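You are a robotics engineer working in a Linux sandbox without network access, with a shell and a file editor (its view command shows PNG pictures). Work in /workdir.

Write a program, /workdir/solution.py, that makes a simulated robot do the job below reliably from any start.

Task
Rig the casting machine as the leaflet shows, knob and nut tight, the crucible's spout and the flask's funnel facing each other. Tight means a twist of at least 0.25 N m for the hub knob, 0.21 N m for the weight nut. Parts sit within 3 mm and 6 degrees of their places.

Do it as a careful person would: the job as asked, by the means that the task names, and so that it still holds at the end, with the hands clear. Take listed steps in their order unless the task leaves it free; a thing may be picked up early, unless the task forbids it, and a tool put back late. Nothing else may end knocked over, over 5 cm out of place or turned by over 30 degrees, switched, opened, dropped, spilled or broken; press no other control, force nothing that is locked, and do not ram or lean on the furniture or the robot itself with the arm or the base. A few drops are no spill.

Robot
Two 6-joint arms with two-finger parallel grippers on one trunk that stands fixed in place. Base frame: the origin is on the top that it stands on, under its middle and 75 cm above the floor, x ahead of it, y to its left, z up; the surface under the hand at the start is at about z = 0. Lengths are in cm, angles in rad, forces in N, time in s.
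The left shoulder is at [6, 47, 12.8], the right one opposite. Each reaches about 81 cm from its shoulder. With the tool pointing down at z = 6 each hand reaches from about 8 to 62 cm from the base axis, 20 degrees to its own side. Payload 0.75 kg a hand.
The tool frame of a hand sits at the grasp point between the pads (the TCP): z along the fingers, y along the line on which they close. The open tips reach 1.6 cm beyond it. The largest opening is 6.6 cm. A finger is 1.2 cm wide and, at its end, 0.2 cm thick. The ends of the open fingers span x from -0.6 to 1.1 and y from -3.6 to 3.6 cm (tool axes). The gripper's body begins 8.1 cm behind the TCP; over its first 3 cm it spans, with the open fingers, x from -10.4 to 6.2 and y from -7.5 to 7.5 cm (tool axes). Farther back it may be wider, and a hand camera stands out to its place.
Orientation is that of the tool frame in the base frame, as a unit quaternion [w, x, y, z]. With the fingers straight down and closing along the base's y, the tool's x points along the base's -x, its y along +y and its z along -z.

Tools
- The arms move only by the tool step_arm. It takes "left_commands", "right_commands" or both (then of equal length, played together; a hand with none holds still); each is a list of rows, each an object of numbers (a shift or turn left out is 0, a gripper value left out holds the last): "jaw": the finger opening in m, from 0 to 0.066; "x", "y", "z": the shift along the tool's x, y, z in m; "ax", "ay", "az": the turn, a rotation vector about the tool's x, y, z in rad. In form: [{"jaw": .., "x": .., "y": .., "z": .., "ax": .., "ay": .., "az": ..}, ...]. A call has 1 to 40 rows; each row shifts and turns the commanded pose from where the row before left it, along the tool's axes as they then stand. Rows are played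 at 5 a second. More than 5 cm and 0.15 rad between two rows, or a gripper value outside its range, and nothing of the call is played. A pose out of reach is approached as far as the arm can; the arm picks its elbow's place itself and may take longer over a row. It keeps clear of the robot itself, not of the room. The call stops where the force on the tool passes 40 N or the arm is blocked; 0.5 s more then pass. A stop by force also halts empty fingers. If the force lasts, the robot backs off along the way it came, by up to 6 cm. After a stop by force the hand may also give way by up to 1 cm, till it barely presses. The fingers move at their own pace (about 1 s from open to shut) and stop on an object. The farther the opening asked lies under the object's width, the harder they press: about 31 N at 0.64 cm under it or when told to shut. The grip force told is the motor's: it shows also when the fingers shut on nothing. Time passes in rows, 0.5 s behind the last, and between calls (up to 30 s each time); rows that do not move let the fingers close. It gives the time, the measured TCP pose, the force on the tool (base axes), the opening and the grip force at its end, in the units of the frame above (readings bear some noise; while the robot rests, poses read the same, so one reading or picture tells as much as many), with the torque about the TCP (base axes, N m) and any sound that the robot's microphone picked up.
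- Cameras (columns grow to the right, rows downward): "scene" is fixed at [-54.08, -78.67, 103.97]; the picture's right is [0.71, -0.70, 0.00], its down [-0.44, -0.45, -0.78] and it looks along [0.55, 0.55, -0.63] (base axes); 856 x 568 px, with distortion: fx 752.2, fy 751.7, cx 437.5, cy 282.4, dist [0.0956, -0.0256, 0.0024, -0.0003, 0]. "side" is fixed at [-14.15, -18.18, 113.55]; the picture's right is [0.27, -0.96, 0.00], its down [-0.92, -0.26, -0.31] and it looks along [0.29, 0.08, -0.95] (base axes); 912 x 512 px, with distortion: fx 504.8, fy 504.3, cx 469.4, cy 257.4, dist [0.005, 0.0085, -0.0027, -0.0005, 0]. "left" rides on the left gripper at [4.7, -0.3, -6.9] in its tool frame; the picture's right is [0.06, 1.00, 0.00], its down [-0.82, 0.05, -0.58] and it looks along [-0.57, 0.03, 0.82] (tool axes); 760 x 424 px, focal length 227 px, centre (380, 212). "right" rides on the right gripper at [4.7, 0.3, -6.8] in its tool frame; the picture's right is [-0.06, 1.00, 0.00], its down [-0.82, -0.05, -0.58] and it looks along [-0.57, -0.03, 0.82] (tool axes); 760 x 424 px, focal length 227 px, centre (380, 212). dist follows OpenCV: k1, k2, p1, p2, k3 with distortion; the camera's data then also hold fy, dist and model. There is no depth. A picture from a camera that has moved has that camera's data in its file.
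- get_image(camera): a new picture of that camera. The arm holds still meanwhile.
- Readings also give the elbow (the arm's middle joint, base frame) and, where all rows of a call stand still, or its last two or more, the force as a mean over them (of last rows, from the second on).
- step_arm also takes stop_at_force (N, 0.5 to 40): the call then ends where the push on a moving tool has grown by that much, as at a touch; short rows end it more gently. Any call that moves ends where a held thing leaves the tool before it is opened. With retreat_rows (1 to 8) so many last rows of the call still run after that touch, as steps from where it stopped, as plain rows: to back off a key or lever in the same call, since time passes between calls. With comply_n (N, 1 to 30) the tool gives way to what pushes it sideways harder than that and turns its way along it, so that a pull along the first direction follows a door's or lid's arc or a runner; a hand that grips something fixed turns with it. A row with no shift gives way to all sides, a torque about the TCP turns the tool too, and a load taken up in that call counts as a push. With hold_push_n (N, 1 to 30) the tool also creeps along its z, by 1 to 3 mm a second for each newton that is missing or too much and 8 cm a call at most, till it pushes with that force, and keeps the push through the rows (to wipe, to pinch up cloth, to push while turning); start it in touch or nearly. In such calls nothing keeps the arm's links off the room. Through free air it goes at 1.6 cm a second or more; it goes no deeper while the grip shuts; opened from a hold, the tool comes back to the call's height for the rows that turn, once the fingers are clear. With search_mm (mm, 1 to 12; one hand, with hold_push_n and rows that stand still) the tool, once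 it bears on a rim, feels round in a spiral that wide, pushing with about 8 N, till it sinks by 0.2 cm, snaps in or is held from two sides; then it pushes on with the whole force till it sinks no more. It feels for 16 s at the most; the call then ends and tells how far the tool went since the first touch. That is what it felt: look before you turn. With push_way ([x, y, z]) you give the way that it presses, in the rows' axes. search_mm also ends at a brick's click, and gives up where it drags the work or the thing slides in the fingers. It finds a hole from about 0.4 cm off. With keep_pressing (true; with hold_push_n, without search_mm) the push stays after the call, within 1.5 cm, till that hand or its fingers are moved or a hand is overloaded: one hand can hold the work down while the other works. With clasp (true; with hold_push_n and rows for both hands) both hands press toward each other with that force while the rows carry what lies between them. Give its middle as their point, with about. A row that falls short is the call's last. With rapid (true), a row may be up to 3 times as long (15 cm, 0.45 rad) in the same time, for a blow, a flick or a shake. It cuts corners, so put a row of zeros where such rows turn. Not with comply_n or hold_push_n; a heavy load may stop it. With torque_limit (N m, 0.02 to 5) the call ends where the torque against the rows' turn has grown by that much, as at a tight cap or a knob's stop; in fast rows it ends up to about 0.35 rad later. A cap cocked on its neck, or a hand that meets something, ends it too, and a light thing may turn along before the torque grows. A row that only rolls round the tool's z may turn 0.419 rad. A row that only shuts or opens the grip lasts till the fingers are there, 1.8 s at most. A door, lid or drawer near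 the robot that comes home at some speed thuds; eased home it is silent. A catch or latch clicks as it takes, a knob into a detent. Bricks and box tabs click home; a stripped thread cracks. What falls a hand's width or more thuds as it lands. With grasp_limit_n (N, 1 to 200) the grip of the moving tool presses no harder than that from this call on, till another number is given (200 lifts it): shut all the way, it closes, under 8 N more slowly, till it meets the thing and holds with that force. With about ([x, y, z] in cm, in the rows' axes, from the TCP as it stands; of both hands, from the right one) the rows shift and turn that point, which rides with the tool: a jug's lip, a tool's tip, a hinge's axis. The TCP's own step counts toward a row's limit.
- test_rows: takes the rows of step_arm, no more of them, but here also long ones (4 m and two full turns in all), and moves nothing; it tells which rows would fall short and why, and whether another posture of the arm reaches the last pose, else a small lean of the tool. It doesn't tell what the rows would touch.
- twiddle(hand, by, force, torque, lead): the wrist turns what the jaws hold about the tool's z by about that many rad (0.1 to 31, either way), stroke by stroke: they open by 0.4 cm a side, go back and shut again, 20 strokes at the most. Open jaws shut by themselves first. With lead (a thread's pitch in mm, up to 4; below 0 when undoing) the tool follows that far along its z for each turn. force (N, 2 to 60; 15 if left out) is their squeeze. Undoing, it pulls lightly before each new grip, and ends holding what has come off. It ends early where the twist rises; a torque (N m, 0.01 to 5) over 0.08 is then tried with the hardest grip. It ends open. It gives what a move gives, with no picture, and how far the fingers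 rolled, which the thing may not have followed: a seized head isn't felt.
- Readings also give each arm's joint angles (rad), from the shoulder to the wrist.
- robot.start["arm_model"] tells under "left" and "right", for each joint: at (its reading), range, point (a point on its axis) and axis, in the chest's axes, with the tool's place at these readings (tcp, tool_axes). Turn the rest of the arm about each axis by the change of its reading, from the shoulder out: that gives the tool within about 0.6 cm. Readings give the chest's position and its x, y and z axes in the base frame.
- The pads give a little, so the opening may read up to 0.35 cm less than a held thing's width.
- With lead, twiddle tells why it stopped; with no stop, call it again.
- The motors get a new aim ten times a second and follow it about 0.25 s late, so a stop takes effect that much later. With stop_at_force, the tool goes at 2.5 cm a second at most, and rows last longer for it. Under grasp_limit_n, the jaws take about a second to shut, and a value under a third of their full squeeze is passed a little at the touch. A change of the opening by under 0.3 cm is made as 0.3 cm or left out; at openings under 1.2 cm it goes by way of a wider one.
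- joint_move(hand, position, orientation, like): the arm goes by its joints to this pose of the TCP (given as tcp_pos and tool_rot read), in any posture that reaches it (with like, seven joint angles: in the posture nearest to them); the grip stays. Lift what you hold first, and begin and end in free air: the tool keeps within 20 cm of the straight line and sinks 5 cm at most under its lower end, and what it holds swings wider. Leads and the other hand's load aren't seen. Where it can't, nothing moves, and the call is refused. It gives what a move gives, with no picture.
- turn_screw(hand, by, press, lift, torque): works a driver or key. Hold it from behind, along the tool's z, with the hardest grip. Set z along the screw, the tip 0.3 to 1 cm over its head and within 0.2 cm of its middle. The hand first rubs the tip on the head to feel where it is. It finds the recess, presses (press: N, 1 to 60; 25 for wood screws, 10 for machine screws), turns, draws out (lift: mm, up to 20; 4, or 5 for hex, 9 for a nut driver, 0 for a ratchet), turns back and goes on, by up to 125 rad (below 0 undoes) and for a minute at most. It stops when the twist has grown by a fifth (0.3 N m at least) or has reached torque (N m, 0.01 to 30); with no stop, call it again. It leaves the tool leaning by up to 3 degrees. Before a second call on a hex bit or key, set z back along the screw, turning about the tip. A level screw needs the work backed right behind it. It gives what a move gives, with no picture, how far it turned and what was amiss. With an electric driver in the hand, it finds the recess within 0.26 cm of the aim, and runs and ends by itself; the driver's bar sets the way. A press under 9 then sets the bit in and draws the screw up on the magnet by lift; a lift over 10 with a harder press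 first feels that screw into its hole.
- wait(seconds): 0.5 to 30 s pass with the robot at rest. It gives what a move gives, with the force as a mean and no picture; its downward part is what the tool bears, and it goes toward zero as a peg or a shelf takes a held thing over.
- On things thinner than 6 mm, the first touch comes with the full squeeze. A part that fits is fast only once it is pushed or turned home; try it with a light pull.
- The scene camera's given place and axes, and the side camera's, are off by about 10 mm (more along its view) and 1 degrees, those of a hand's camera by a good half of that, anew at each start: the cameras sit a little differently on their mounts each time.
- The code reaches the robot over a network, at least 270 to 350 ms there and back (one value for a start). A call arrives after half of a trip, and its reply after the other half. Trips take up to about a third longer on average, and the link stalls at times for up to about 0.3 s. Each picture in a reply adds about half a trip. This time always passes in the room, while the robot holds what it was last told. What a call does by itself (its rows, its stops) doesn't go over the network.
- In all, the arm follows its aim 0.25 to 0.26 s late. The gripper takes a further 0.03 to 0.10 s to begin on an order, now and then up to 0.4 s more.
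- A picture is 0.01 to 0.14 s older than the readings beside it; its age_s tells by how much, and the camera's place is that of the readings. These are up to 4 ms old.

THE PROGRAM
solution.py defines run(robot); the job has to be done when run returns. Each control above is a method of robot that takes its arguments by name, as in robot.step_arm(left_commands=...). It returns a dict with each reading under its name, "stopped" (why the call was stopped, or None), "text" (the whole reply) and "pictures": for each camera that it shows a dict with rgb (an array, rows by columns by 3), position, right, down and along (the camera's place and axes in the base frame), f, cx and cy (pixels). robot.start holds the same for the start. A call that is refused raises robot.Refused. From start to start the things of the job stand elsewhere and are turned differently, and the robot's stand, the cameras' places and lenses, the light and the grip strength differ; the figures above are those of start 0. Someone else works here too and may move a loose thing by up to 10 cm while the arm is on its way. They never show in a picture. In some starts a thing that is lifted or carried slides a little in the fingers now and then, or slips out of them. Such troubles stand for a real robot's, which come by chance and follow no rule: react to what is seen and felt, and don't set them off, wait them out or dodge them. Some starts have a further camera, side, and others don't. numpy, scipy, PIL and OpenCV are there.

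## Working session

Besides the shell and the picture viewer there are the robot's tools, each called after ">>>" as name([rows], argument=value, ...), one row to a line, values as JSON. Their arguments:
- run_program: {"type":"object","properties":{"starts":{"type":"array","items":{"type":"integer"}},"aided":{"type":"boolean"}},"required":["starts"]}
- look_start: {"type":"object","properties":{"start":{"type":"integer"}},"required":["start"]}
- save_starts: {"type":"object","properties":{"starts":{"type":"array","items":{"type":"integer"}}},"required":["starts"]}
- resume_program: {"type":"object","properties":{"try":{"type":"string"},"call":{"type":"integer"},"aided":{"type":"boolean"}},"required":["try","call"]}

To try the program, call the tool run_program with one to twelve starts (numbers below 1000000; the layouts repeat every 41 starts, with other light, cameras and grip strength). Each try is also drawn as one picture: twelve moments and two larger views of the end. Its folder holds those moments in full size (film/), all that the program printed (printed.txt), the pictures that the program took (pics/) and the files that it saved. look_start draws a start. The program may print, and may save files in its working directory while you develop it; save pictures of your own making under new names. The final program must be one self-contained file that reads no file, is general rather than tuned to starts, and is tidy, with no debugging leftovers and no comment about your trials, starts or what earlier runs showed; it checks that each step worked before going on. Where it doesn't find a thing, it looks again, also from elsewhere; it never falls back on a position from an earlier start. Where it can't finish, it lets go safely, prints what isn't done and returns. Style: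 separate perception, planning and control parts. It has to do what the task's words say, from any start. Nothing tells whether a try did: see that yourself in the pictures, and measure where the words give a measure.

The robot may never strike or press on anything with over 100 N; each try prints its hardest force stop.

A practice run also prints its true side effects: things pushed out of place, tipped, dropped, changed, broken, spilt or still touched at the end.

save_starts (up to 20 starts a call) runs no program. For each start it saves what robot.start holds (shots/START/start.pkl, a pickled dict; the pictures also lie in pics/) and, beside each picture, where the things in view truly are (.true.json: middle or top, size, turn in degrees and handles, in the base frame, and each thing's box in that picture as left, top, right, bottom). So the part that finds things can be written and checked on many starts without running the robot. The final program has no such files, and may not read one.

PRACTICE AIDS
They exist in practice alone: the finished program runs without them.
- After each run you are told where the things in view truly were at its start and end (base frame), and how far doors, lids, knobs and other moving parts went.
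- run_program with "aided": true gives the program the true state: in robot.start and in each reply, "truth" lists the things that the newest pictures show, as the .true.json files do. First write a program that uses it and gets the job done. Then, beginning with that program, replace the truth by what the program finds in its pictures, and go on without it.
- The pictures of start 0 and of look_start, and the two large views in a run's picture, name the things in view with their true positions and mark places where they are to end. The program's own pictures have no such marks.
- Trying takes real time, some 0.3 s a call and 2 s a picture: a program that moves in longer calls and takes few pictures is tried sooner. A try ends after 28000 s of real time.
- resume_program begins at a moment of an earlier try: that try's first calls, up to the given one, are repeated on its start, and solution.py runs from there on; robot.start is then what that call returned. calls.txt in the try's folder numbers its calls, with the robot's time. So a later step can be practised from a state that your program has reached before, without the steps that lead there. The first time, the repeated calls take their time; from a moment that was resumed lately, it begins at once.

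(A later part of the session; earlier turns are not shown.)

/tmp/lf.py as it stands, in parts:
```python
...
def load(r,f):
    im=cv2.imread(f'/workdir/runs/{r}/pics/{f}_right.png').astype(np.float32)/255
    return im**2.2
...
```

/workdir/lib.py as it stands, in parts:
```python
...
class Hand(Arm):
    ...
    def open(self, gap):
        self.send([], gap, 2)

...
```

```bash
cd /workdir && cat src/l_plan.py
```

```text
# ======================================================================================
# Planning
# ======================================================================================

TURNS = np.arange(24) * np.pi / 12
PITCHES, ROLLS = np.radians([(pitch, roll) for roll in (0, -7, 7, -14, 14) for pitch in (0, -15, 15, -28, 28, -37, 37, -44, 44)]
                            + [(way * pitch, 0) for pitch in (60, 75, 90, 112, 134, 180) for way in (-1, 1)]).T
UNROLLED = np.argmax(PITCHES == PITCHES[:, None], axis=1)
UNFIT = 1e3
LENS = np.array([4.7, 0, -6.9, 1])


def least(costs):
    return tuple(map(int, np.unravel_index(np.argmin(costs), costs.shape)))


def shortfall(gap, wanted):
    return np.maximum(wanted - gap, 0)


class Grip:
    """The ways to hold a kind of part: a table of tool poses in its frame, by lean and by turn.

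    The pads meet the part at the point at, with the tips staying at the height floor or over it.
    They lie square on it at the given turns (in steps of TURNS, and opposite to them) and with no
    roll; at the turns askew, or rolled by up to roll, they hold it well enough to set it down
    elsewhere. From standoff farther back the tips are clear of it. It can be stood upright by a
    hand that leans by up to flattest; let go of while it leans by up to sway, it falls upright.
    A makeshift is a grip at another spot, whose ways serve to set the part down where these fail.
    """

    def __init__(self, kind, at, floor, width, turns=range(12), askew=(), roll=0.0, standoff=2.5, squeeze=200,
                 flattest=0.768, sway=0.6, opening=None, makeshift=None):
        self.kind, self.at, self.width, self.standoff, self.squeeze = kind, np.array(at, float), width, standoff, squeeze
        self.opening, self.flattest, self.sway, self.steep = opening or width + 1.2, flattest, sway, abs(PITCHES) > flattest + 0.1
        self.poses = np.array([[pose(self.at, turn(angle * Z)) @ grasp for angle in TURNS]
                               for grasp in map(self.grasp, PITCHES, ROLLS, itertools.repeat(self.at[2] - floor))])
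        self.costs = np.add.outer(np.where(abs(ROLLS) > roll, UNFIT, 25 * abs(ROLLS)),
                                  [0 if i % 12 in turns else 7 if i % 12 in askew else UNFIT for i in range(len(TURNS))])
        usable = self.costs < UNFIT
        self.costs[usable] += UNFIT * (HAND.clearance(lifted(self.poses[usable], 50), cKDTree(kind.shape.skin + 50 * Z)) < 0.6)
        self.square = self.costs == 0
        for way in map(tuple, np.argwhere(usable & ~self.square)):
            low, high = self.flanks(self.poses[way])
            self.poses[way] = self.poses[way] @ pose((low + high) / 2 * Y)
            self.costs[way] += 30 * shortfall((self.opening - high + low) / 2, 0.4)
        self.makeshift, self.borrowed = makeshift, np.zeros_like(usable)
        if makeshift:
            self.borrowed = borrowed = ~usable & ~self.steep[:, None] & (makeshift.costs < UNFIT)
            self.poses[borrowed], self.costs[borrowed] = makeshift.poses[borrowed], makeshift.costs[borrowed] + 10

    def flanks(self, tool):
        """How far the part reaches toward either finger of a tool at its grasp."""
        x, y, z = apply(inverse(tool), self.kind.shape.skin).T
        between = y[(abs(x - PAD) < 0.7 + 0.29 * (1.6 - z)) & (z < 1.8)]
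        return between.min(), between.max()

    def grasp(self, pitch, roll, depth):
        slant = abs(np.sin(roll)) / 2
        depth = max(depth - 0.53 * abs(np.sin(pitch)) - self.opening * slant, self.width * slant - 0.15)
        inset = np.clip(depth / np.cos(pitch), 0.2, 1.6)
        inset, rise = (inset, max(0.0, inset * np.cos(pitch) - depth)) if abs(pitch) < 0.9 else (0.4, 0.0)
        return pose(rise * Z, FINGERS_DOWN @ turn(roll * X) @ turn(pitch * Y)) @ pose([-PAD, 0, inset - 1.6])

    def got(self, way, gap):
        """The grip that fingers have which came in a way and shut to a gap: this one or its makeshift."""
        return min((self, self.makeshift), key=lambda grip: abs(grip.width - gap)) if self.borrowed[way] else self

    def nearest(self, hold, among=True):
        """The way of holding that is most like a hold (the part's pose in the tool's frame)."""
        return least(np.where(among, -np.einsum("...ij,ji", self.poses[..., :3, :3], hold[:3, :3]), UNFIT))

    def squared(self, hold):
        """A hold as it is once the pads have turned the part square to them and drawn it to their middle."""
        across = hold[:3, :3] @ self.poses[self.nearest(hold, self.square)][:3, 1]
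        contact = apply(hold, self.at)
        return pose(contact * [1, 0, 1], turn(swing(across, Y))) @ pose(-contact) @ hold


GRIPS = {grip.kind: grip for grip in (
    Grip(BAR, (BAR_BALANCE, 0, 0.7), 0.2, 3.6, turns=[0], roll=0.25),
    Grip(WASHER, (0, 0, 0.5), 0.2, 3.0),
    Grip(KNOB, (0, 0, 1.5), 0.35, 4.0, standoff=3.0),
    Grip(WEIGHT, (0, 0, 0.8), 0.3, 4.6),
    Grip(NUT, (0, 0, 1.1), 0.25, 3.0),
    Grip(CARRIAGE, (0, 0, 0.6), 0.2, 4.8, turns=[0, 6], askew=[1, 5, 7, 11], standoff=2.8, opening=6.2,
         makeshift=Grip(CARRIAGE, (0, 0, 1.45), 0.88, 4.44)),
    Grip(CRADLE, (0, 0, 1.9), 0.6, 5.2, turns=[0], askew=[1, 11], roll=0.25, standoff=3.2, opening=6.6,
         makeshift=Grip(CRADLE, (0, 0, 0.6), 0.2, 4.8, turns=[6], askew=[5, 7], opening=6.6)),
    Grip(FLASK, (0, 0, 0), -0.6, 5.0, turns=[0], askew=[1, 11], roll=0.25, standoff=4.2, opening=6.6,
         makeshift=Grip(FLASK, (0, 0, 0), -0.6, 5.5, turns=[6], askew=[5, 7], roll=0.13, opening=6.6)),
    Grip(CRUCIBLE, (0, 0, 3.65), 2.5, 4.85, turns=[0, 1, 2, 10, 11], askew=[3, 9], roll=0.13, squeeze=15),
    Grip(ROD, (0, 0, 9.2), 8.3, 1.4, standoff=2.8, flattest=1.05, sway=0.05))}


class Step:
    """One step of the leaflet: a part goes down to a place on its carrier, and meets it entry above that.

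    twist is the torque that makes it tight, nose the angle by which its hole has to lead on the way
    down lest it lock, and rock the angle by which it is rocked where it sticks. play is the nudge by
    which it can still be moved once it is down, as much as takes it 1 cm; short tells how far short of
    its place it is brought there. It is let go of while it leans by less than lean; slack and skew tell
    how far off it may then seem to rest.
    """

    def __init__(self, kind, carrier, place, entry, twist=0.0, nose=0.0, rock=0.06, play=None, short=0.0, slack=0.28, skew=None):
        self.kind, self.carrier, self.place, self.entry = kind, carrier, np.array(place, float), entry
        self.twist, self.nose, self.rock, self.play, self.short = twist, nose, rock, play, short
        self.lean = 0.09 if kind.period else 0.2
        self.slack, self.skew = slack, skew or self.lean
        self.period = 2 * np.pi if kind is FLASK else kind.period
        self.ways = GRIPS[kind].square & (PITCHES == 0 if twist else ~GRIPS[kind].steep)[:, None]

    def target(self, carrier, angle=0.0):
        return carrier @ pose(self.place, turn(angle * Z))

    def astray(self, where, target):
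        """How far a part at where has moved from the middle of its play."""
        return 0.0 if self.play is None else difference(inverse(target) @ where, np.eye(4)) @ self.play / (self.play @ self.play)


def on_spindle(kind, z, **more):
    return Step(kind, BASE, (0, 0, z), SPINDLE_TOP - z, **more)


def on_stud(kind, z, **more):
    return Step(kind, BAR, (STUD, 0, z), STUD_TOP - z, **more)


STEPS = [on_spindle(BAR, HUB_TOP, nose=0.008, rock=0.036, play=np.eye(6)[5] / CRADLE_AT, slack=0.42),
         on_spindle(WASHER, HUB_TOP + BAR_THICKNESS),
         on_spindle(KNOB, HUB_TOP + BAR_THICKNESS + 0.8, twist=0.25),
         *(on_stud(WEIGHT, BAR_THICKNESS + 1.4 * i) for i in range(WEIGHT.count)),
         on_stud(NUT, BAR_THICKNESS + 1.4 * WEIGHT.count, twist=0.21),
         Step(CARRIAGE, BAR, (CARRIAGE_AT, 0, BAR_THICKNESS), 0.8),
         Step(CRADLE, BAR, (CRADLE_AT, 0, BAR_THICKNESS), 0.8),
         Step(FLASK, BAR, (FLASK_AT, 0, BAR_THICKNESS + 3.65), 0.5, play=np.eye(6)[0], short=1.3, slack=0.24),
         Step(CRUCIBLE, BAR, (CARRIAGE_AT, 0, BAR_THICKNESS + 0.9), 0.9, slack=0.22, skew=0.065),
         Step(ROD, BASE, (*SOCKET, 0.8), SOCKET_TOP - 0.8)]


def grasp_costs(kins, grip, tools, obstacles, rise, wanted=True):
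    """How awkward it is for each arm to hold a part at the wanted tool poses, to let go and to lift it by rise."""
    stages = tools, backed(tools, grip.standoff), lifted(tools, rise)
    leeway = np.array([np.min([kin.leeway(stage) for stage in stages], axis=0) for kin in kins])
    costs = np.where(wanted & (leeway > 0.1) & (tools[..., 2, 2] < -np.cos(grip.flattest + 0.22)), shortfall(leeway, 2.0), UNFIT)
    chosen = costs.min(axis=0) < UNFIT
    if chosen.any():
        tips, body = (np.min([shape.clearance(stage[chosen], obstacles) for stage in stages], axis=0)
                      for shape in (finger_sweep(grip.width, grip.opening), HAND))
        costs[:, chosen] += (2 * shortfall(tips, 0.5) + 40 * shortfall(tips, 0.08)
                             + 2 * shortfall(body, 1.6) + 15 * shortfall(body, 0.5))
    return costs + 2 * np.arccos(np.clip(-tools[..., 2, 2], -1, 1)) ** 2


def by_turn(costs):
    """A table of grasp costs as it would be with the part turned by each of TURNS."""
    return np.array([np.roll(costs, -k, axis=2) for k in range(len(TURNS))])


def hidden_from(cameras, spots, bodies):
    """For each of the cameras, the share of the spots that the bodies hide from it."""
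    hidden = [[shape.hides(apply(inverse(where), spot), apply(inverse(where), cameras)) for shape, where in bodies]
              for spot in spots]
    return np.mean([np.any(by_body, axis=0) for by_body in hidden], axis=0)


def blindness(step, target, bodies):
    """For each way of holding, the share of a step's entry that the hand's camera cannot see.

    The stop rod's own head may hide it.
    """
    grip, hover = GRIPS[step.kind], lifted(target, step.entry + 0.6)
    tools = hover @ grip.poses
    lenses = (tools @ LENS)[..., :3]
    hidden = hidden_from(lenses.reshape(-1, 3), hover[:3, 3] + lattice((0.7, 0.7, 0), 0.7), bodies).reshape(lenses.shape[:2])
    sight = unit(hover[:3, 3] - lenses)
    if step.kind is ROD:
        hidden += 5 * shortfall(np.linalg.norm(sight - unit(apply(hover, grip.at) - lenses), axis=-1), 0.2)
    return np.where(np.sum(sight * tools[..., :3, 0], axis=-1) > 0.03, 2.0, hidden)


def mount_costs(kins, step, target, obstacles, bodies):
    """grasp_costs at a step's place, each way of holding taking the best of the turns at which the part fits there.

    Also gives that turn. The casting arm comes square to the pads by itself, however they were rolled.
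    """
    grip = GRIPS[step.kind]
    costs = grasp_costs(kins, grip, target @ grip.poses, obstacles, step.entry + 2.0, step.ways)
    costs += (abs(np.sign(PITCHES)) + 4 * PITCHES ** 2)[:, None] + 12 * blindness(step, target, bodies)
    if step.twist:
        costs += np.array([0.3 * shortfall(kin.wrist_angles(target @ grip.poses)[1], 0) for kin in kins])
    if step.kind is BAR:
        costs = costs[:, UNROLLED]
    stride = max(1, round(step.period / TURNS[1]))
    options = by_turn(costs)[::stride]
    return options.min(axis=0), TURNS[::stride][options.argmin(axis=0)]


class Move:
    """One carry: an arm takes a thing in one way (lean, turn), and mounts it at an angle or sets it down at a spot."""

    def __init__(self, cost, thing, choice, angle=None, spot=None):
        self.cost, self.thing, self.choice, self.angle, self.spot = cost, thing, choice, angle, spot
        self.arm, self.way = choice[0], choice[1:]


def cheapest(moves):
    return min(moves, key=lambda move: move.cost)


class Planner:
    """Chooses which arm carries which part where.

    It keeps the setbacks that ways of taking a part have met, how often parts were set down, the spots where that failed,
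    and how often a part was taken anew at its place.
    """

    RELAY = 4.0

    def __init__(self, scene):
        self.scene, self.setbacks, self.relays, self.shunned = scene, {}, collections.Counter(), []
        self.retakes = collections.Counter()

    @property
    def kins(self):
        return [eye.kin for eye in self.scene.eyes]

    def pending(self, kind=None):
        return [step for step in STEPS if step not in self.scene.mounted and kind in (None, step.kind)]

    def target(self, step, angle=0.0):
        bar = self.scene.mounted.get(STEPS[0])
        carrier = self.scene.base.pose if step.carrier is BASE else bar.pose if bar else self.target(STEPS[0])
        return step.target(carrier, angle)

    def future(self, until=None):
        """The bodies that will have been mounted before a step, or at the end."""
        steps = itertools.takewhile(lambda step: step is not until, self.pending())
        return [(step.kind.shape, self.target(step)) for step in steps]

    def turn_at(self, step, where, period):
        """The turn of a part at where against a step's place, to the nearest period."""
        angle = heading((inverse(self.target(step)) @ where)[:3, 0])
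        return period * round(angle / period) if period else angle

    def place_for(self, step, thing):
        """A step's place, turned so that it looks the same and comes nearest to how a thing lies."""
        return self.target(step, self.turn_at(step, thing.pose, thing.kind.period))

    def offset(self, step, where):
        """How far a part at where lies from a step's place."""
        return difference(where, self.target(step, self.turn_at(step, where, step.period)))

    def uppermost(self):
        """The steps done on whose parts no other lies."""
        done = [step for step in STEPS if step in self.scene.mounted]
        return [step for i, step in enumerate(done)
                if all(np.linalg.norm((self.target(step) - self.target(later))[:2, 3]) > 1.5 for later in done[i + 1:])]

    def guided(self, step, where):
        """Whether a part at where has entered a step's place, and only has to go home."""
        off = self.offset(step, where)
        return (np.hypot(*off[:2]) < 0.3 + step.short / 2 and -0.3 < off[2] < step.entry - 0.1
                and np.hypot(*off[3:5]) < 0.15 and abs(off[5]) < (0.6 if step.kind is BAR else 0.12))

    def seated(self, step, where):
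        """Whether a part at where is home; the more often it was taken anew, the more of its play it may use."""
        off = self.offset(step, where)
        return (np.linalg.norm(off[:3]) < step.slack and np.linalg.norm(off[3:]) < step.skew
                and abs(step.astray(where, self.target(step))) < 0.2 + 0.1 * self.retakes[step])

    def clamps_askew(self, step):
        """Whether a step would clamp the casting arm off its place, though it is still free to be taken anew."""
        bar = self.scene.mounted.get(STEPS[0])
        return step.kind is KNOB and not self.seated(STEPS[0], bar.pose) and self.pick_costs(bar).min() < 2 * self.RELAY
< truncated lines 279-294 >
..., grid = [], [np.array([x, y, 6.0]) for x in (16, 35, 54) for y in (-36, -12, 12, 36)]
        grid += [np.array([2, y, 3.0]) for y in (-22, 22)]
        if around is None:
            sweep = [*filter(worth_a_look, self.scene.leads()), *grid]
        else:
            sweep = [np.r_[around[:2], 6], *sorted(grid, key=lambda point: np.linalg.norm(point - around))]
        for point in sweep:
            for _ in range(2):
                glimpses = [glimpse for glimpse in self.scene.glimpses[kind] if glimpse[0] > 0.27 and worth_a_look(glimpse[1])]
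                if glimpses:
                    visited.append(max(glimpses, key=lambda glimpse: glimpse[0])[1])
                    yield visited[-1]
            yield point

    def note_setback(self, move):
        """Makes the ways of taking a thing that are like a failed one dearer."""
        likeness = np.outer(np.exp(-np.hypot(PITCHES - PITCHES[move.way[0]], ROLLS - ROLLS[move.way[0]]) / 0.3),
                            np.exp(-abs(wrap(TURNS - TURNS[move.way[1]])) / 0.5))
        setbacks = self.setbacks.setdefault(move.thing.kind, np.zeros((len(self.kins), *likeness.shape)))
        setbacks[move.arm] += (3 + 0.15 * move.cost) * likeness

    def pick_costs(self, thing, gone=(), more=()):
        """grasp_costs where a thing lies, with some other things gone and more bodies there."""
        grip, gone = GRIPS[thing.kind], [thing, *gone]
        tools = thing.pose @ grip.poses
        costs = grasp_costs(self.kins, grip, tools, self.scene.obstacles(gone, more), self.rise(thing), grip.costs < UNFIT)
        over = [apply(other.pose, other.shape.skin) for other in self.scene.loose() if other not in gone]
        over += [apply(where, shape.skin) for shape, where in more] + [[-9 * Z]]
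        lift = thing.shape.clearance(np.array([lifted(thing.pose, by) for by in (1, 2, 3)]), cKDTree(np.vstack(over))).min()
        outlook = unit((tools @ LENS)[..., :3] - apply(thing.pose, grip.at))[..., 2]
        tips = np.array([(x, way * grip.opening / 2, 1.6, 1) for x in (-0.15, 0.9) for way in (-1, 1)])
        height = (tools @ tips.T)[..., 2, :].min(axis=-1) - thing.pose[2, 3] - thing.shape.lowest(thing.pose[:3, :3])
        return (costs + grip.costs + self.setbacks.get(thing.kind, 0) + 15 * (lift < -0.25) + 15 * shortfall(outlook, 0.55)
                + 40 * shortfall(height, 0.05))

    def mount_costs(self, step, thing):
        """mount_costs for a thing as they will be when its step comes."""
        future = self.future(step)
        earlier = [other for other in self.scene.loose() if other is thing or self.order(other) < STEPS.index(step)]
        obstacles, bodies = self.scene.obstacles(earlier, future), self.scene.bodies(earlier) + future
        return mount_costs(self.kins, step, self.target(step), obstacles, bodies)

    def order(self, thing):
        """The number of the last step that may take a thing."""
        return max(i for i, step in enumerate(STEPS) if step.kind is thing.kind)

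    def choose(self, step):
        """The next carry on the way to a step."""
        moves = []
        for thing in self.scene.loose(step.kind):
            picks, (mounts, angles) = self.pick_costs(thing), self.mount_costs(step, thing)
            if self.guided(step, thing.pose):
                angle = self.turn_at(step, thing.pose, step.period)
                choice = least(picks + UNFIT * ~step.ways + mounts * (step.kind is BAR))
                return Move(picks[choice], thing, choice, angle=angle)
            choice = least(picks + mounts)
            moves.append(Move((picks + mounts)[choice], thing, choice, angle=angles[choice]))
            if moves[-1].cost > picks.min() + mounts.min() + self.RELAY:
                moves.append(self.relay(thing, picks, mounts))
        return step is STEPS[0] and self.rescue() or self.unblocked(cheapest(moves))

    def rescue(self):
        """A carry that takes a part from where the rigged machine would stand in the hand's way, if there is one."""
        for thing in self.scene.loose():
            earlier = [other for other in self.scene.loose() if self.order(other) < self.order(thing)]
            then = self.pick_costs(thing, earlier, self.future(STEPS[self.order(thing)])).min()
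            if then > self.RELAY and then > self.pick_costs(thing, earlier).min() + self.RELAY:
                move = self.unblocked(self.aside(thing))
                D("  rescue", thing.kind.name, "%.1f %.1f" % (then, move.cost), move.thing.kind.name)
                if move.cost < then:
                    return move
        return None

    def unblocked(self, move, depth=2):
        """A move, or one that first takes away a part that hinders it."""
        thing, moves = move.thing, [move]
        near = [other for other in self.scene.loose() if other is not thing
                and np.linalg.norm(other.middle - thing.middle) < other.shape.ball[1] + thing.shape.ball[1] + 8]
        if depth and move.cost > self.RELAY and near:
            hindered, free = self.pick_costs(thing).min(), self.pick_costs(thing, near).min()
            for other in near if hindered > free + self.RELAY else ():
                gain = max(hindered - self.pick_costs(thing, [other]).min(),
                           0.5 * (self.pick_costs(thing, set(near) - {other}).min() - free))
                if gain > self.RELAY:
                    moves.append(self.unblocked(self.aside(other, away=[thing.core]), depth - 1))
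                    moves[-1].cost += move.cost - gain
        return cheapest(moves)

    def aside(self, thing, picks=None, away=()):
        """The best carry of a thing to a free spot, from where it can be mounted later, and far away from some points."""
        mounts = self.mount_costs(self.pending(thing.kind)[0], thing)[0]
        return self.relay(thing, self.pick_costs(thing) if picks is None else picks, mounts - mounts.min(), away)

    def resting_place(self, arm, thing, hold):
        """A free spot for what an arm holds."""
        picks = np.full((len(self.kins), *GRIPS[thing.kind].costs.shape), UNFIT)
        picks[arm][GRIPS[thing.kind].nearest(hold)] = 0
        return self.aside(thing, picks).spot

    def spots(self, thing, obstacles, arms, away):
        """Free spots on the table for a thing, within reach of the given arms; the handiest first."""
        top = cv2.erode(self.scene.top.astype(np.uint8), np.ones((25, 25))) > 0
        spots = np.pad(Plan.SPOTS[::5, ::5][top[::5, ::5]], ((0, 0), (0, 1)))
        room = cKDTree(obstacles.data[:, :2]).query(spots[:, :2])[0] - thing.kind.patch[1] / 2
        tools = np.array([[tool_pose(spot + 5 * Z, heading(spot - kin.shoulder)) for spot in spots] for kin in self.kins])
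        leeway = np.min([self.kins[arm].leeway(tools[arm]) for arm in arms], axis=0)
        costs = (shortfall(room, 7) + 10 * shortfall(room, 2.5) + 2 * shortfall(leeway, 4) + 0.3 * shortfall(spots[:, 0], 18)
                 + 0.02 * np.linalg.norm(spots - thing.core, axis=1)
                 + sum(shortfall(np.linalg.norm(spots - spot, axis=1), 12) for spot in self.shunned)
                 + sum(shortfall(np.linalg.norm(spots - point, axis=1), 25) for point in away))
        for _ in range(6):
            yield spots[np.argmin(costs)]
            costs[np.linalg.norm(spots - spots[np.argmin(costs)], axis=1) < 5] = np.inf

    def relay(self, thing, picks, onward, away=()):
        """The best carry to a free spot, given the costs of the picks here and of what follows a pick there."""
        grip, obstacles, moves = GRIPS[thing.kind], self.scene.obstacles([thing], self.future()), []
        level = pose(-grip.at * [1, 1, 0] - thing.shape.lowest(np.eye(3)) * Z)
        toll = self.RELAY + 2 * (self.relays[thing.kind] // thing.kind.count) ** 2 + 60 * shortfall(grip.sway, 0.4)
        leans = np.any(picks < picks.min() + 3, axis=(0, 2)) | np.any(onward < onward.min() + 3, axis=(0, 2))
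        for spot in self.spots(thing, obstacles, {least(picks)[0], least(onward)[0]}, away):
            places = np.array([pose(spot, turn(angle * Z)) @ level for angle in TURNS])
            there = by_turn(grasp_costs(self.kins, grip, places[0] @ grip.poses, obstacles, 3.0, leans[:, None]))
            room = thing.shape.clearance(lifted(places, 1.5), obstacles)
            first, second = picks + there, (there + onward).min(axis=(1, 2, 3)) + 20 * shortfall(room, 1.4)
            k = np.argmin(first.min(axis=(1, 2, 3)) + second)
            moves.append(Move(first[k].min() + second[k] + toll, thing, least(first[k]), spot=places[k]))
        return cheapest(moves + list(self.rightings(thing, picks, obstacles, away)))

    def rightings(self, thing, picks, obstacles, away):
        """Carries that put a toppled thing on a free spot.

        It is left near enough upright to fall so, or else handily turned, on its side or still on its head.
        """
        grip = GRIPS[thing.kind]
        uprighting = abs(PITCHES) < grip.flattest + grip.sway
        tilts = np.select([uprighting, abs(PITCHES) < 3], [abs(PITCHES) - grip.flattest, np.pi / 2], np.pi)
        for lean in np.flatnonzero(grip.steep & (picks.min(axis=(0, 2)) < UNFIT)):
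            (arm, way), pitch, left = least(picks[:, lean]), PITCHES[lean], tilts[lean]
            rotation = turn(np.sign(pitch) * -left * Y) @ turn(-TURNS[way] * Z)
            level = pose(-rotation @ grip.at * [1, 1, 0] - thing.shape.lowest(rotation) * Z, rotation)
            spot = next(self.spots(thing, obstacles, [arm], away))
            places = np.array([pose(spot, turn(angle * Z)) @ level for angle in TURNS])
            there = grasp_costs(self.kins, grip, places @ grip.poses[lean, way], obstacles, 3.0)[arm]
            if not uprighting[lean]:
                onward = places[:, None] @ grip.poses[tilts < left, way]
                there += grasp_costs(self.kins, grip, onward, obstacles, 3.0).min(axis=(0, 2))
            cost = picks[arm, lean, way] + there.min() + self.RELAY * (2 + 2 * left)
            yield Move(cost, thing, (arm, lean, way), spot=places[there.argmin()])


def viewpoints(eye, point, obstacles, bodies, toward=None):
    """Tool poses from which the hand camera sees a point from nearby and past the bodies, the best first.

    With toward they see either end of a flask that lies that way, at a slant.
    """
    ahead = (7, 10) if toward is not None else (-1, 4)
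    stands = np.array([tool_pose([-by, side, up], 0) for by in ahead for side in (-8, 0, 8) for up in (7, 11, 16)])
    tools = np.zeros((0, 4, 4))
    for nod in (0, 0.5, 0.9):
        if len(tools) < 30:
            more = np.concatenate([pose(point, turn(yaw * Z) @ turn(nod * Y)) @ stands for yaw in TURNS])
            tools = np.concatenate([tools, more[eye.kin.leeway(more) > 0.5]])
    if not len(tools):
        return []
    room = np.min([shape.clearance(tools, obstacles) for shape in (HAND, finger_sweep(0.0, 7.0))], axis=0)
    cameras = (tools @ eye.mount)[:, :3, 3]
    seen = np.einsum("ni,nij->nj", unit(point - cameras), tools[:, :3, :3])
    behind_fingers = (np.arctan2(-seen[:, 0], seen[:, 2]) > 0.4) & (abs(seen[:, 1]) > 0.1)
    useful = (room > 2.5) & ~behind_fingers
    costs = 0.1 * np.linalg.norm(cameras - point, axis=1)
    if toward is None:
        costs += 2 * hidden_from(cameras, [point], bodies)
    else:
        slant = unit(cameras - point) @ toward
        ends = [hidden_from(cameras, point + way * FLASK_END * toward + [-1.2 * Z, Z], bodies) for way in (1, -1)]
        costs += 8 * shortfall(abs(slant), 0.65) + 3 * np.where(slant > 0, *ends)
        useful &= abs(slant) > 0.48
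    return [tools[i] for i in np.argsort(costs) if useful[i]]


def pulled_in(kin, tool, safe):
    """A pose near tool that the arm reaches about as well as the pose safe.

    It is drawn toward or pushed away from the shoulder for that, and if need be toward safe.
    """
    margin = min(0.5, kin.leeway(safe))
    for share in (0, 0.3, 0.6):
        near = shifted(tool, share * (safe - tool)[:3, 3])
        out = kin.wrist(near) - kin.shoulder
        fence = min(kin.fences, key=lambda normal: out @ normal)
        near = shifted(near, shortfall(out @ fence, margin + 0.1) * fence)
        out = unit((out - fence * (out @ fence) * (out @ fence < 3)) * [1, 1, 0])
        options = np.array([shifted(near, by * out) for by in sorted(np.arange(-25, 15, 0.5), key=abs)])
        options = options[kin.leeway(options) >= margin]
        if len(options):
            return options[0]
    return safe


def detours(kin, start, goal):
    """Lists of poses to pass on the way from start to goal, with the height that they keep; the shortest first.

    The wider ones pass a stop at a radius from the shoulder, after one share of the way and another share of the turn.
    """
    yield [], 0
    plain = itertools.product((0, 5, 10), (12, 16, 20, 24, 28), (None, 40, 30), [0.5], [0.5])
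    for back, height, radius, gone, turned in [*plain, *itertools.product([0], (16, 24), (42, 32), (0, 0.5, 1), (0, 0.5, 1))]:
        first = pulled_in(kin, backed(start, back), start)
        stops = [pulled_in(kin, lifted(end, max(height - end[2, 3], 0)), end) for end in (first, goal)]
        if radius:
            line = [stops[0], *kin.path(*stops, 3.0, 0.1)]
            middle = pose(line[round(gone * (len(line) - 1))][:3, 3], line[round(turned * (len(line) - 1))][:3, :3])
            out = (kin.wrist(middle) - kin.shoulder) * [1, 1, 0]
            stops.insert(1, shifted(middle, radius * unit(out) - out))
        yield [first, *stops], height


def route(kin, start, goal, obstacles, gap, load=None):
    """The best of some ways between two poses that keep the hand and its load (shape, pose) clear; None if all would touch."""
    bodies = [(HAND, np.eye(4)), (finger_sweep(0.0, float(np.ceil(gap))), np.eye(4))] + ([load] if load else [])

    def room(poses):
        return np.min([shape.clearance(poses @ local, obstacles) for shape, local in bodies], axis=0)

    wanted = min(2.5, *(room(np.array([start, goal])) - 0.05))
    best, best_cost = None, np.inf
    for stops, height in detours(kin, start, goal):
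        toll = 0.02 * height * bool(load)
        if toll > best_cost - 0.1:
            continue
        legs = zip([start] + stops, stops + [goal])
        poses = np.array([t for a, b in legs if np.abs(a - b).max() > 1e-3 for t in kin.path(a, b, 2.5, 0.105)] or [goal])
        strain = shortfall(kin.leeway(poses), min(0, kin.leeway(start))).max()
        if strain < 0.4:
            ends = np.min([np.linalg.norm(poses[:, :3, 3] - end[:3, 3], axis=1) for end in (start, goal)], axis=0)
            gaps = room(poses)
            cost = shortfall(gaps, np.minimum(wanted + 0.25 * ends, 2.5)).max() + 5 * strain + toll
            if cost < best_cost - 0.1 and gaps.min() > min(wanted - 0.3, 0.3):
                best, best_cost = poses, cost
    D("route %.2f" % best_cost, None if best is None else len(best), goal[:3, 3])
    return best
```

```bash
cd /workdir && cat x_dev.py | head -80; cat > /tmp/r.py <<'E'
import pickle, numpy as np
rec = pickle.load(open('runs/056_start191/record.pkl','rb'))
print(type(rec), len(rec))
E
./py /tmp/r.py; ls runs/056_start191 runs/056_start191/pics | head -30
```

```text
import pickle, time, os, traceback, sys
np.set_printoptions(precision=2,suppress=True,linewidth=170)
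class EndOfRecord(BaseException): pass
def records(folder):
    with open(folder+'/record.pkl','rb') as f:
        while True:
            try: yield pickle.load(f)
            except EOFError: return
class Refused(Exception): pass
class Proxy:
    """records the replies; can replay the first calls of an earlier record"""
    def __init__(self,robot,folder=None,upto=10**9,record=True):
        self.robot=robot; self.n=0; self.upto=upto if folder else 0; self.truth={}; self.last=None
        self.Refused=robot.Refused if robot else Refused
        self.old=records(folder) if folder else None
        self.start=next(self.old) if folder else dict(robot.start)
        self.f=open('record.pkl','wb') if record else None
        self.save(self.start); self.note(self.start)
    def save(self,x):
        if self.f: pickle.dump(x,self.f); self.f.flush()
    def note(self,r):
        self.last=r
        if r.get('truth'): self.truth=r['truth']
    def __getattr__(self,name):
        def call(**kw):
            self.n+=1
            if self.n<=self.upto:
                try: oname,okw,r=next(self.old)
                except StopIteration: raise EndOfRecord()
                if oname!=name: print('REPLAY MISMATCH',self.n,oname,name); raise EndOfRecord()
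            else:
                if self.robot is None: raise EndOfRecord()
                try: r=dict(getattr(self.robot,name)(**kw))
                except self.robot.Refused as e: r=dict(refused=str(e))
            self.save((name,kw,r))
            if 'refused' in r: raise self.Refused(r['refused'])
            self.note(r); return r
        return call
PROXY=None; LOGF=sys.stdout
def D(*a):
    if PROXY.n>=PROXY.upto or PROXY.robot is None: print('[%d]'%PROXY.n,*a,flush=True,file=LOGF)
def mmdeg(d): return np.round(d*[10,10,10,57.3,57.3,57.3],1)
def run(robot):
    global PROXY,LOGF
    LOGF=open('log.txt','w')
    cfg=open('/workdir/resume.txt').read().split() if os.path.exists('/workdir/resume.txt') and 'arm_model' not in robot.start or robot.start['clock']>0.5 else []
    PROXY=Proxy(robot,'/workdir/runs/'+cfg[0],int(cfg[1])) if cfg else Proxy(robot)
    t0=time.process_time()
    try: main(PROXY)
    except Exception: traceback.print_exc(file=LOGF); print(traceback.format_exc()[-200:])
    import resource
    print('calls',PROXY.n,'cpu %.0f'%(time.process_time()-t0),'MB',resource.getrusage(0).ru_maxrss//1024)

def state(A): return 'gap %.2f/%.0f F %s Tz %.2f j5 %.2f'%(A.gap,A.reply[A.side+'_finger_force'],np.round(A.force,1),A.reply[A.side+'_ft_torque'][2],A.q[5])
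def TRUTH(thing):
    c=[t for t in PROXY.truth if thing.kind.name.split()[-1] == t['name'].split()[-1].replace('counter','')]
    if not c: return ''
    t=min(c,key=lambda t:np.linalg.norm(thing.middle-t['centre'])); return 'truth',t['centre'],t['yaw'],t['tilt']
<class 'dict'> 24
runs/056_start191:
calls.txt
film
film.png
log.txt
pics
printed.txt
record.pkl
solution.py

runs/056_start191/pics:
000_left.json
000_left.png
000_right.json
000_right.png
000_scene.json
000_scene.png
000_side.json
000_side.png
004_left.json
004_left.png
006_left.json
006_left.png
009_left.json
009_left.png
011_left.json
011_left.png
014_left.json
014_left.png
016_left.json
```

```bash
cd /workdir && cat > /tmp/r.py <<'E'
import pickle, numpy as np
np.set_printoptions(precision=3,suppress=True,linewidth=200)
f=open('runs/056_start191/record.pkl','rb')
pickle.load(f)
for n in range(1,256):
    name,kw,r=pickle.load(f)
    if n>=247:
        print(n,name,{k:(len(v) if isinstance(v,list) else v) for k,v in kw.items()})
        if name=='step_arm':
            print('   pos',r['right_tcp_pos'],'rot',r['right_tool_rot'],'q',r['right_joint angles'],'F',r['right_contact_force'],'elbow',r['right_elbow'],r['clock'])
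            if n==251:
                for row in kw['right_commands'][:10]: print('     ',{k:round(v,4) for k,v in row.items()})
                print(r['text'][:900])
E
./py /tmp/r.py; ls runs/056_start191/pics | grep -E "^25[0-4]"
```

```text
247 step_arm {'right_commands': 3}
   pos [37.36, 0.31, 8.17] rot [-0.178, 0.654, 0.712, 0.186] q [0.869, 0.543, 0.0, 1.363, 0.44, 0.878, 2.133] F [-1.2, 0.2, 1.0] elbow [19.31, -31.3, 35.39] 679.0
248 step_arm {'right_commands': 3}
   pos [37.62, 0.16, 8.18] rot [-0.176, 0.655, 0.711, 0.186] q [0.866, 0.543, 0.0, 1.363, 0.436, 0.878, 2.133] F [-0.9, 0.7, -0.8] elbow [19.4, -31.28, 35.42] 680.7
249 step_arm {'right_commands': 8}
   pos [35.87, 0.2, 9.62] rot [-0.182, 0.634, 0.729, 0.184] q [0.885, 0.499, 0.0, 1.388, 0.449, 0.904, 2.098] F [13.2, 32.0, -15.9] elbow [18.42, -31.79, 36.31] 683.1
250 get_image {'camera': 'right'}
251 step_arm {'right_commands': 37}
   pos [35.8, -0.09, 10.57] rot [-0.152, 0.56, 0.791, 0.195] q [0.89, 0.487, 0.0, 1.37, 0.407, 0.939, 1.937] F [0.0, 0.7, 0.5] elbow [18.08, -31.98, 36.49] 686.0
      {'x': 0.0044, 'y': 0.0033, 'z': -0.0051, 'ax': -0.0091, 'ay': -0.0022, 'az': -0.1013, 'jaw': 0.048}
      {'x': 0.0029, 'y': -0.0032, 'z': -0.0006, 'ax': 0.0059, 'ay': -0.0099, 'az': -0.0983}
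      {'x': -0.0004, 'y': 0.0004, 'z': -0.0021, 'ax': 0.0025, 'ay': -0.011, 'az': -0.0906}
      {'x': -0.0004, 'y': 0.0003, 'z': -0.0021, 'ax': 0.0034, 'ay': -0.0107, 'az': -0.0907}
      {'x': -0.0005, 'y': 0.0003, 'z': -0.0021, 'ax': 0.0044, 'ay': -0.0103, 'az': -0.0907}
      {'x': -0.0005, 'y': 0.0002, 'z': -0.002, 'ax': 0.0053, 'ay': -0.0098, 'az': -0.0907}
      {'x': -0.0006, 'y': 0.0002, 'z': -0.002, 'ax': 0.0061, 'ay': -0.0093, 'az': -0.0907}
      {'x': -0.0006, 'y': 0.0001, 'z': -0.002, 'ax': 0.0069, 'ay': -0.0086, 'az': -0.0907}
      {'x': -0.0006, 'y': 0.0, 'z': -0.002, 'ax': 0.0076, 'ay': -0.0079, 'az': -0.0907}
      {'x': -0.0038, 'y': -0.0049, 'z': 0.0097, 'ax': 0.031, 'ay': -0.0056, 'az': -0.0845}
clock: 686.0
left_tcp_pos: [27.7, 44.75, 30.13]
left_tool_rot: [0.0, 0.055, 0.998, -0.012]
left_contact_force: [-0.1, -1.3, -0.2]
left_ft_torque: [0.0, 0.0, -0.01]
left_finger_gap: 6.6
left_finger_force: 0.0
left_joint angles: [0.082, -0.435, 0.0, 1.751, 0.024, 1.826, -0.023]
left_elbow: [-1.18, 47.6, 42.49]
right_tcp_pos: [35.8, -0.09, 10.57]
right_tool_rot: [-0.152, 0.56, 0.791, 0.195]
right_contact_force: [0.0, 0.7, 0.5]
right_ft_torque: [-0.06, -0.05, -0.01]
right_finger_gap: 4.78
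right_finger_force: 0.0
right_joint angles: [0.89, 0.487, 0.0, 1.37, 0.407, 0.939, 1.937]
right_elbow: [18.08, -31.98, 36.49]
right joints allow a turn about the tool's z of: [1.047, -4.887]
chest position: [-0.01, 0.01, 12.78]
chest axes: [[1.0, -0.0001, 0.0], [0.0001, 1.0, 0.0], [0.0, 0.0, 1.0]]
stops so far: 1, the hardest at 42 N
stopped in row 5 (right hand): the force on the tool passed its limit at 4
252 step_arm {'right_commands': 8}
   pos [35.65, -1.95, 14.11] rot [-0.156, 0.565, 0.786, 0.195] q [0.864, 0.401, 0.0, 1.389, 0.407, 1.007, 1.95] F [2.5, 2.3, 0.6] elbow [17.2, -33.88, 38.1] 688.5
253 step_arm {'right_commands': 11}
   pos [37.47, -4.24, 15.26] rot [-0.057, 0.708, 0.701, 0.063] q [0.899, 0.529, 0.0, 1.066, 0.099, 1.408, 2.471] F [-1.9, -3.2, -0.7] elbow [18.6, -31.1, 35.7] 691.8
254 get_image {'camera': 'right'}
255 step_arm {'right_commands': 12}
   pos [37.64, -3.47, 9.96] rot [-0.094, 0.691, 0.711, 0.091] q [0.878, 0.538, 0.0, 1.244, 0.188, 1.166, 2.363] F [-0.3, -1.8, 1.7] elbow [19.1, -31.18, 35.5] 695.7
```

```bash
cd /workdir && cat src/b2_kinematics.py; grep -n "HAND\b" -A14 src/c_models.py | head -80
```

```text
class Kinematics:
    """One arm's chain of six turning joints, from the model that the robot gives."""

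    JOINTS = [0, 1, 3, 4, 5, 6]
    STRETCH, FOLD, SWING, BEND, ROLL = 59.6, 17.0, (-1.0, 1.333), (0.3, 2.12), 2.93

    def __init__(self, start, side):
        model = start["arm_model"][side]
        chest = pose(start["chest position"], np.array(start["chest axes"]).T)
        self.rest = np.array(model["at"])[self.JOINTS]
        self.points = apply(chest, np.array(model["point"])[self.JOINTS])
        self.axes = unit(np.array(model["axis"])[self.JOINTS] @ chest[:3, :3].T)
        self.tool = chest @ pose(model["tcp"], Rotation.from_matrix(np.array(model["tool_axes"]).T).as_matrix())
        self.shoulder = self.points[1]
        self.upper, self.fore, self.hand = np.linalg.norm(np.diff([*self.points[[1, 2, 4]], self.tool[:3, 3]], axis=0), axis=1)

    def corrected(self, errors):
        """This chain with six offsets of its joints, a shift and a lean of its foot, and a misplaced tool."""
        foot = nudged(pose(self.shoulder), np.r_[errors[6:11], 0]) @ pose(-self.shoulder)
        true = copy.copy(self)
        true.rest, true.points, true.axes = self.rest - errors[:6], apply(foot, self.points), self.axes @ foot[:3, :3].T
        true.tool = foot @ self.tool @ nudged(np.eye(4), errors[11:])
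        true.shoulder = true.points[1]
        return true

    def forward(self, q):
        """The tool's pose and the Jacobian at joint angles q."""
        t = np.eye(4)
        axes, points = [], []
        for axis, point, change in zip(self.axes, self.points, q - self.rest):
            axes.append(t[:3, :3] @ axis)
            points.append(apply(t, point))
            r = turn(axis * change)
            t = t @ pose(point - r @ point, r)
        t = t @ self.tool
        return t, np.vstack([np.cross(axes, t[:3, 3] - np.array(points)).T, np.array(axes).T])

    def solve(self, goal, q):
        """Joint angles for a tool pose, starting from the nearby posture q."""
        q = np.array(q, float)
        for _ in range(25):
            t, jacobian = self.forward(q)
            error = np.r_[goal[:3, 3] - t[:3, 3], rotvec_of(goal[:3, :3] @ t[:3, :3].T)]
            if np.abs(error).max() < 1e-5:
                break
            q += np.clip(np.linalg.solve(jacobian.T @ jacobian + 1e-6 * np.eye(6), jacobian.T @ error), -0.2, 0.2)
        return q

    def wrist(self, tools):
        return tools[..., :3, 3] - self.hand * tools[..., :3, 2]

    def bearing(self, tool):
        return heading(self.wrist(tool) - self.shoulder)

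    @property
    def fences(self):
        """The normals of the two upright planes through the shoulder past which the arm would meet the robot's body."""
        inward = unit(np.cross(self.axes[0], self.points[4] - self.shoulder))
        return np.array([way * turn(self.axes[0] * (limit - self.rest[0])) @ inward for way, limit in zip((1, -1), self.SWING)])

    def wrist_angles(self, tools):
        """How far the hand is bent from the forearm, and how far it is rolled, for an array of poses."""
        to = self.wrist(tools) - self.shoulder
        span, out = np.linalg.norm(to, axis=-1), np.hypot(to[..., 0], to[..., 1])
        cosine = (span ** 2 + self.fore ** 2 - self.upper ** 2) / (2 * span * self.fore)
        slope = np.arctan2(out, to[..., 2]) + np.arccos(np.clip(cosine, -1, 1))
        forearm = unit(to * [1, 1, 0]) * np.sin(slope)[..., None] + Z * np.cos(slope)[..., None]
        x, y, z = np.moveaxis(np.einsum("...i,...ij->...j", forearm, tools[..., :3, :3]), -1, 0)
        return np.arccos(np.clip(z, -1, 1)), np.arctan2(-y, -x)

    def leeway(self, tools):
        """How far each pose lies inside the arm's reach; a tenth of a radian at the wrist counts as 1 cm."""
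        to, (bend, roll) = self.wrist(tools) - self.shoulder, self.wrist_angles(tools)
        return np.min([self.STRETCH - np.linalg.norm(to, axis=-1), np.hypot(to[..., 0], to[..., 1]) - self.FOLD,
                       (to @ self.fences.T).min(axis=-1), 10 * (bend - self.BEND[0]), 10 * (self.BEND[1] - bend),
                       10 * (self.ROLL - abs(roll))], axis=0)

    def roll(self, tool):
        """How far the tool is turned about the vertical from the arm's own plane."""
        wrist_roll = self.wrist_angles(tool)[1]
        return wrist_roll + wrap(yaw_and_lean(tool)[0] - self.bearing(tool) - wrist_roll)

    def path(self, start, goal, step, step_angle):
        """Poses along the straight line, with the wrist rolling the way that its range allows."""
        lean0, lean1 = yaw_and_lean(start)[1], yaw_and_lean(goal)[1]
        roll0, roll1 = self.roll(start), self.roll(goal)
        swept = abs(roll1 - roll0 + wrap(self.bearing(goal) - self.bearing(start))) + np.linalg.norm(lean1 - lean0)
        count = int(max(1, np.ceil(np.linalg.norm(goal[:3, 3] - start[:3, 3]) / step), np.ceil(swept / step_angle)))
        poses = []
        for s in np.arange(1, count + 1) / count:
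            position, lean = (1 - s) * start[:3, 3] + s * goal[:3, 3], (1 - s) * lean0 + s * lean1
            bearing = self.bearing(tool_pose(position, 0, lean))
            poses.append(tool_pose(position, bearing + (1 - s) * roll0 + s * roll1, lean))
        return poses
184:HAND = hand_shape()
185-SEEN, BARE, WOOD, RED, GREEN, BLUE, YELLOW, GREY, PALE, DARK = 1 << np.arange(10, dtype=np.uint16)
186-
187-
188-class Kind:
189-    """A sort of thing.
190-
191-    colour is the flag that most of it shows, patch the length and width that it covers at the height
192-    level when it stands on the table, period the turn about its z after which it looks the same, and
193-    steepest the tilt up to which it is sought. If only a small feature tells how it is turned, telltale
194-    is that feature's shape and the number of turns at which to try it.
195-    """
196-
197-    def __init__(self, name, shape, colour, patch, level, period=2 * np.pi, steepest=4.0, count=1, telltale=None):
198-        self.name, self.shape, self.colour, self.patch, self.level = name, shape, colour, patch, level
```

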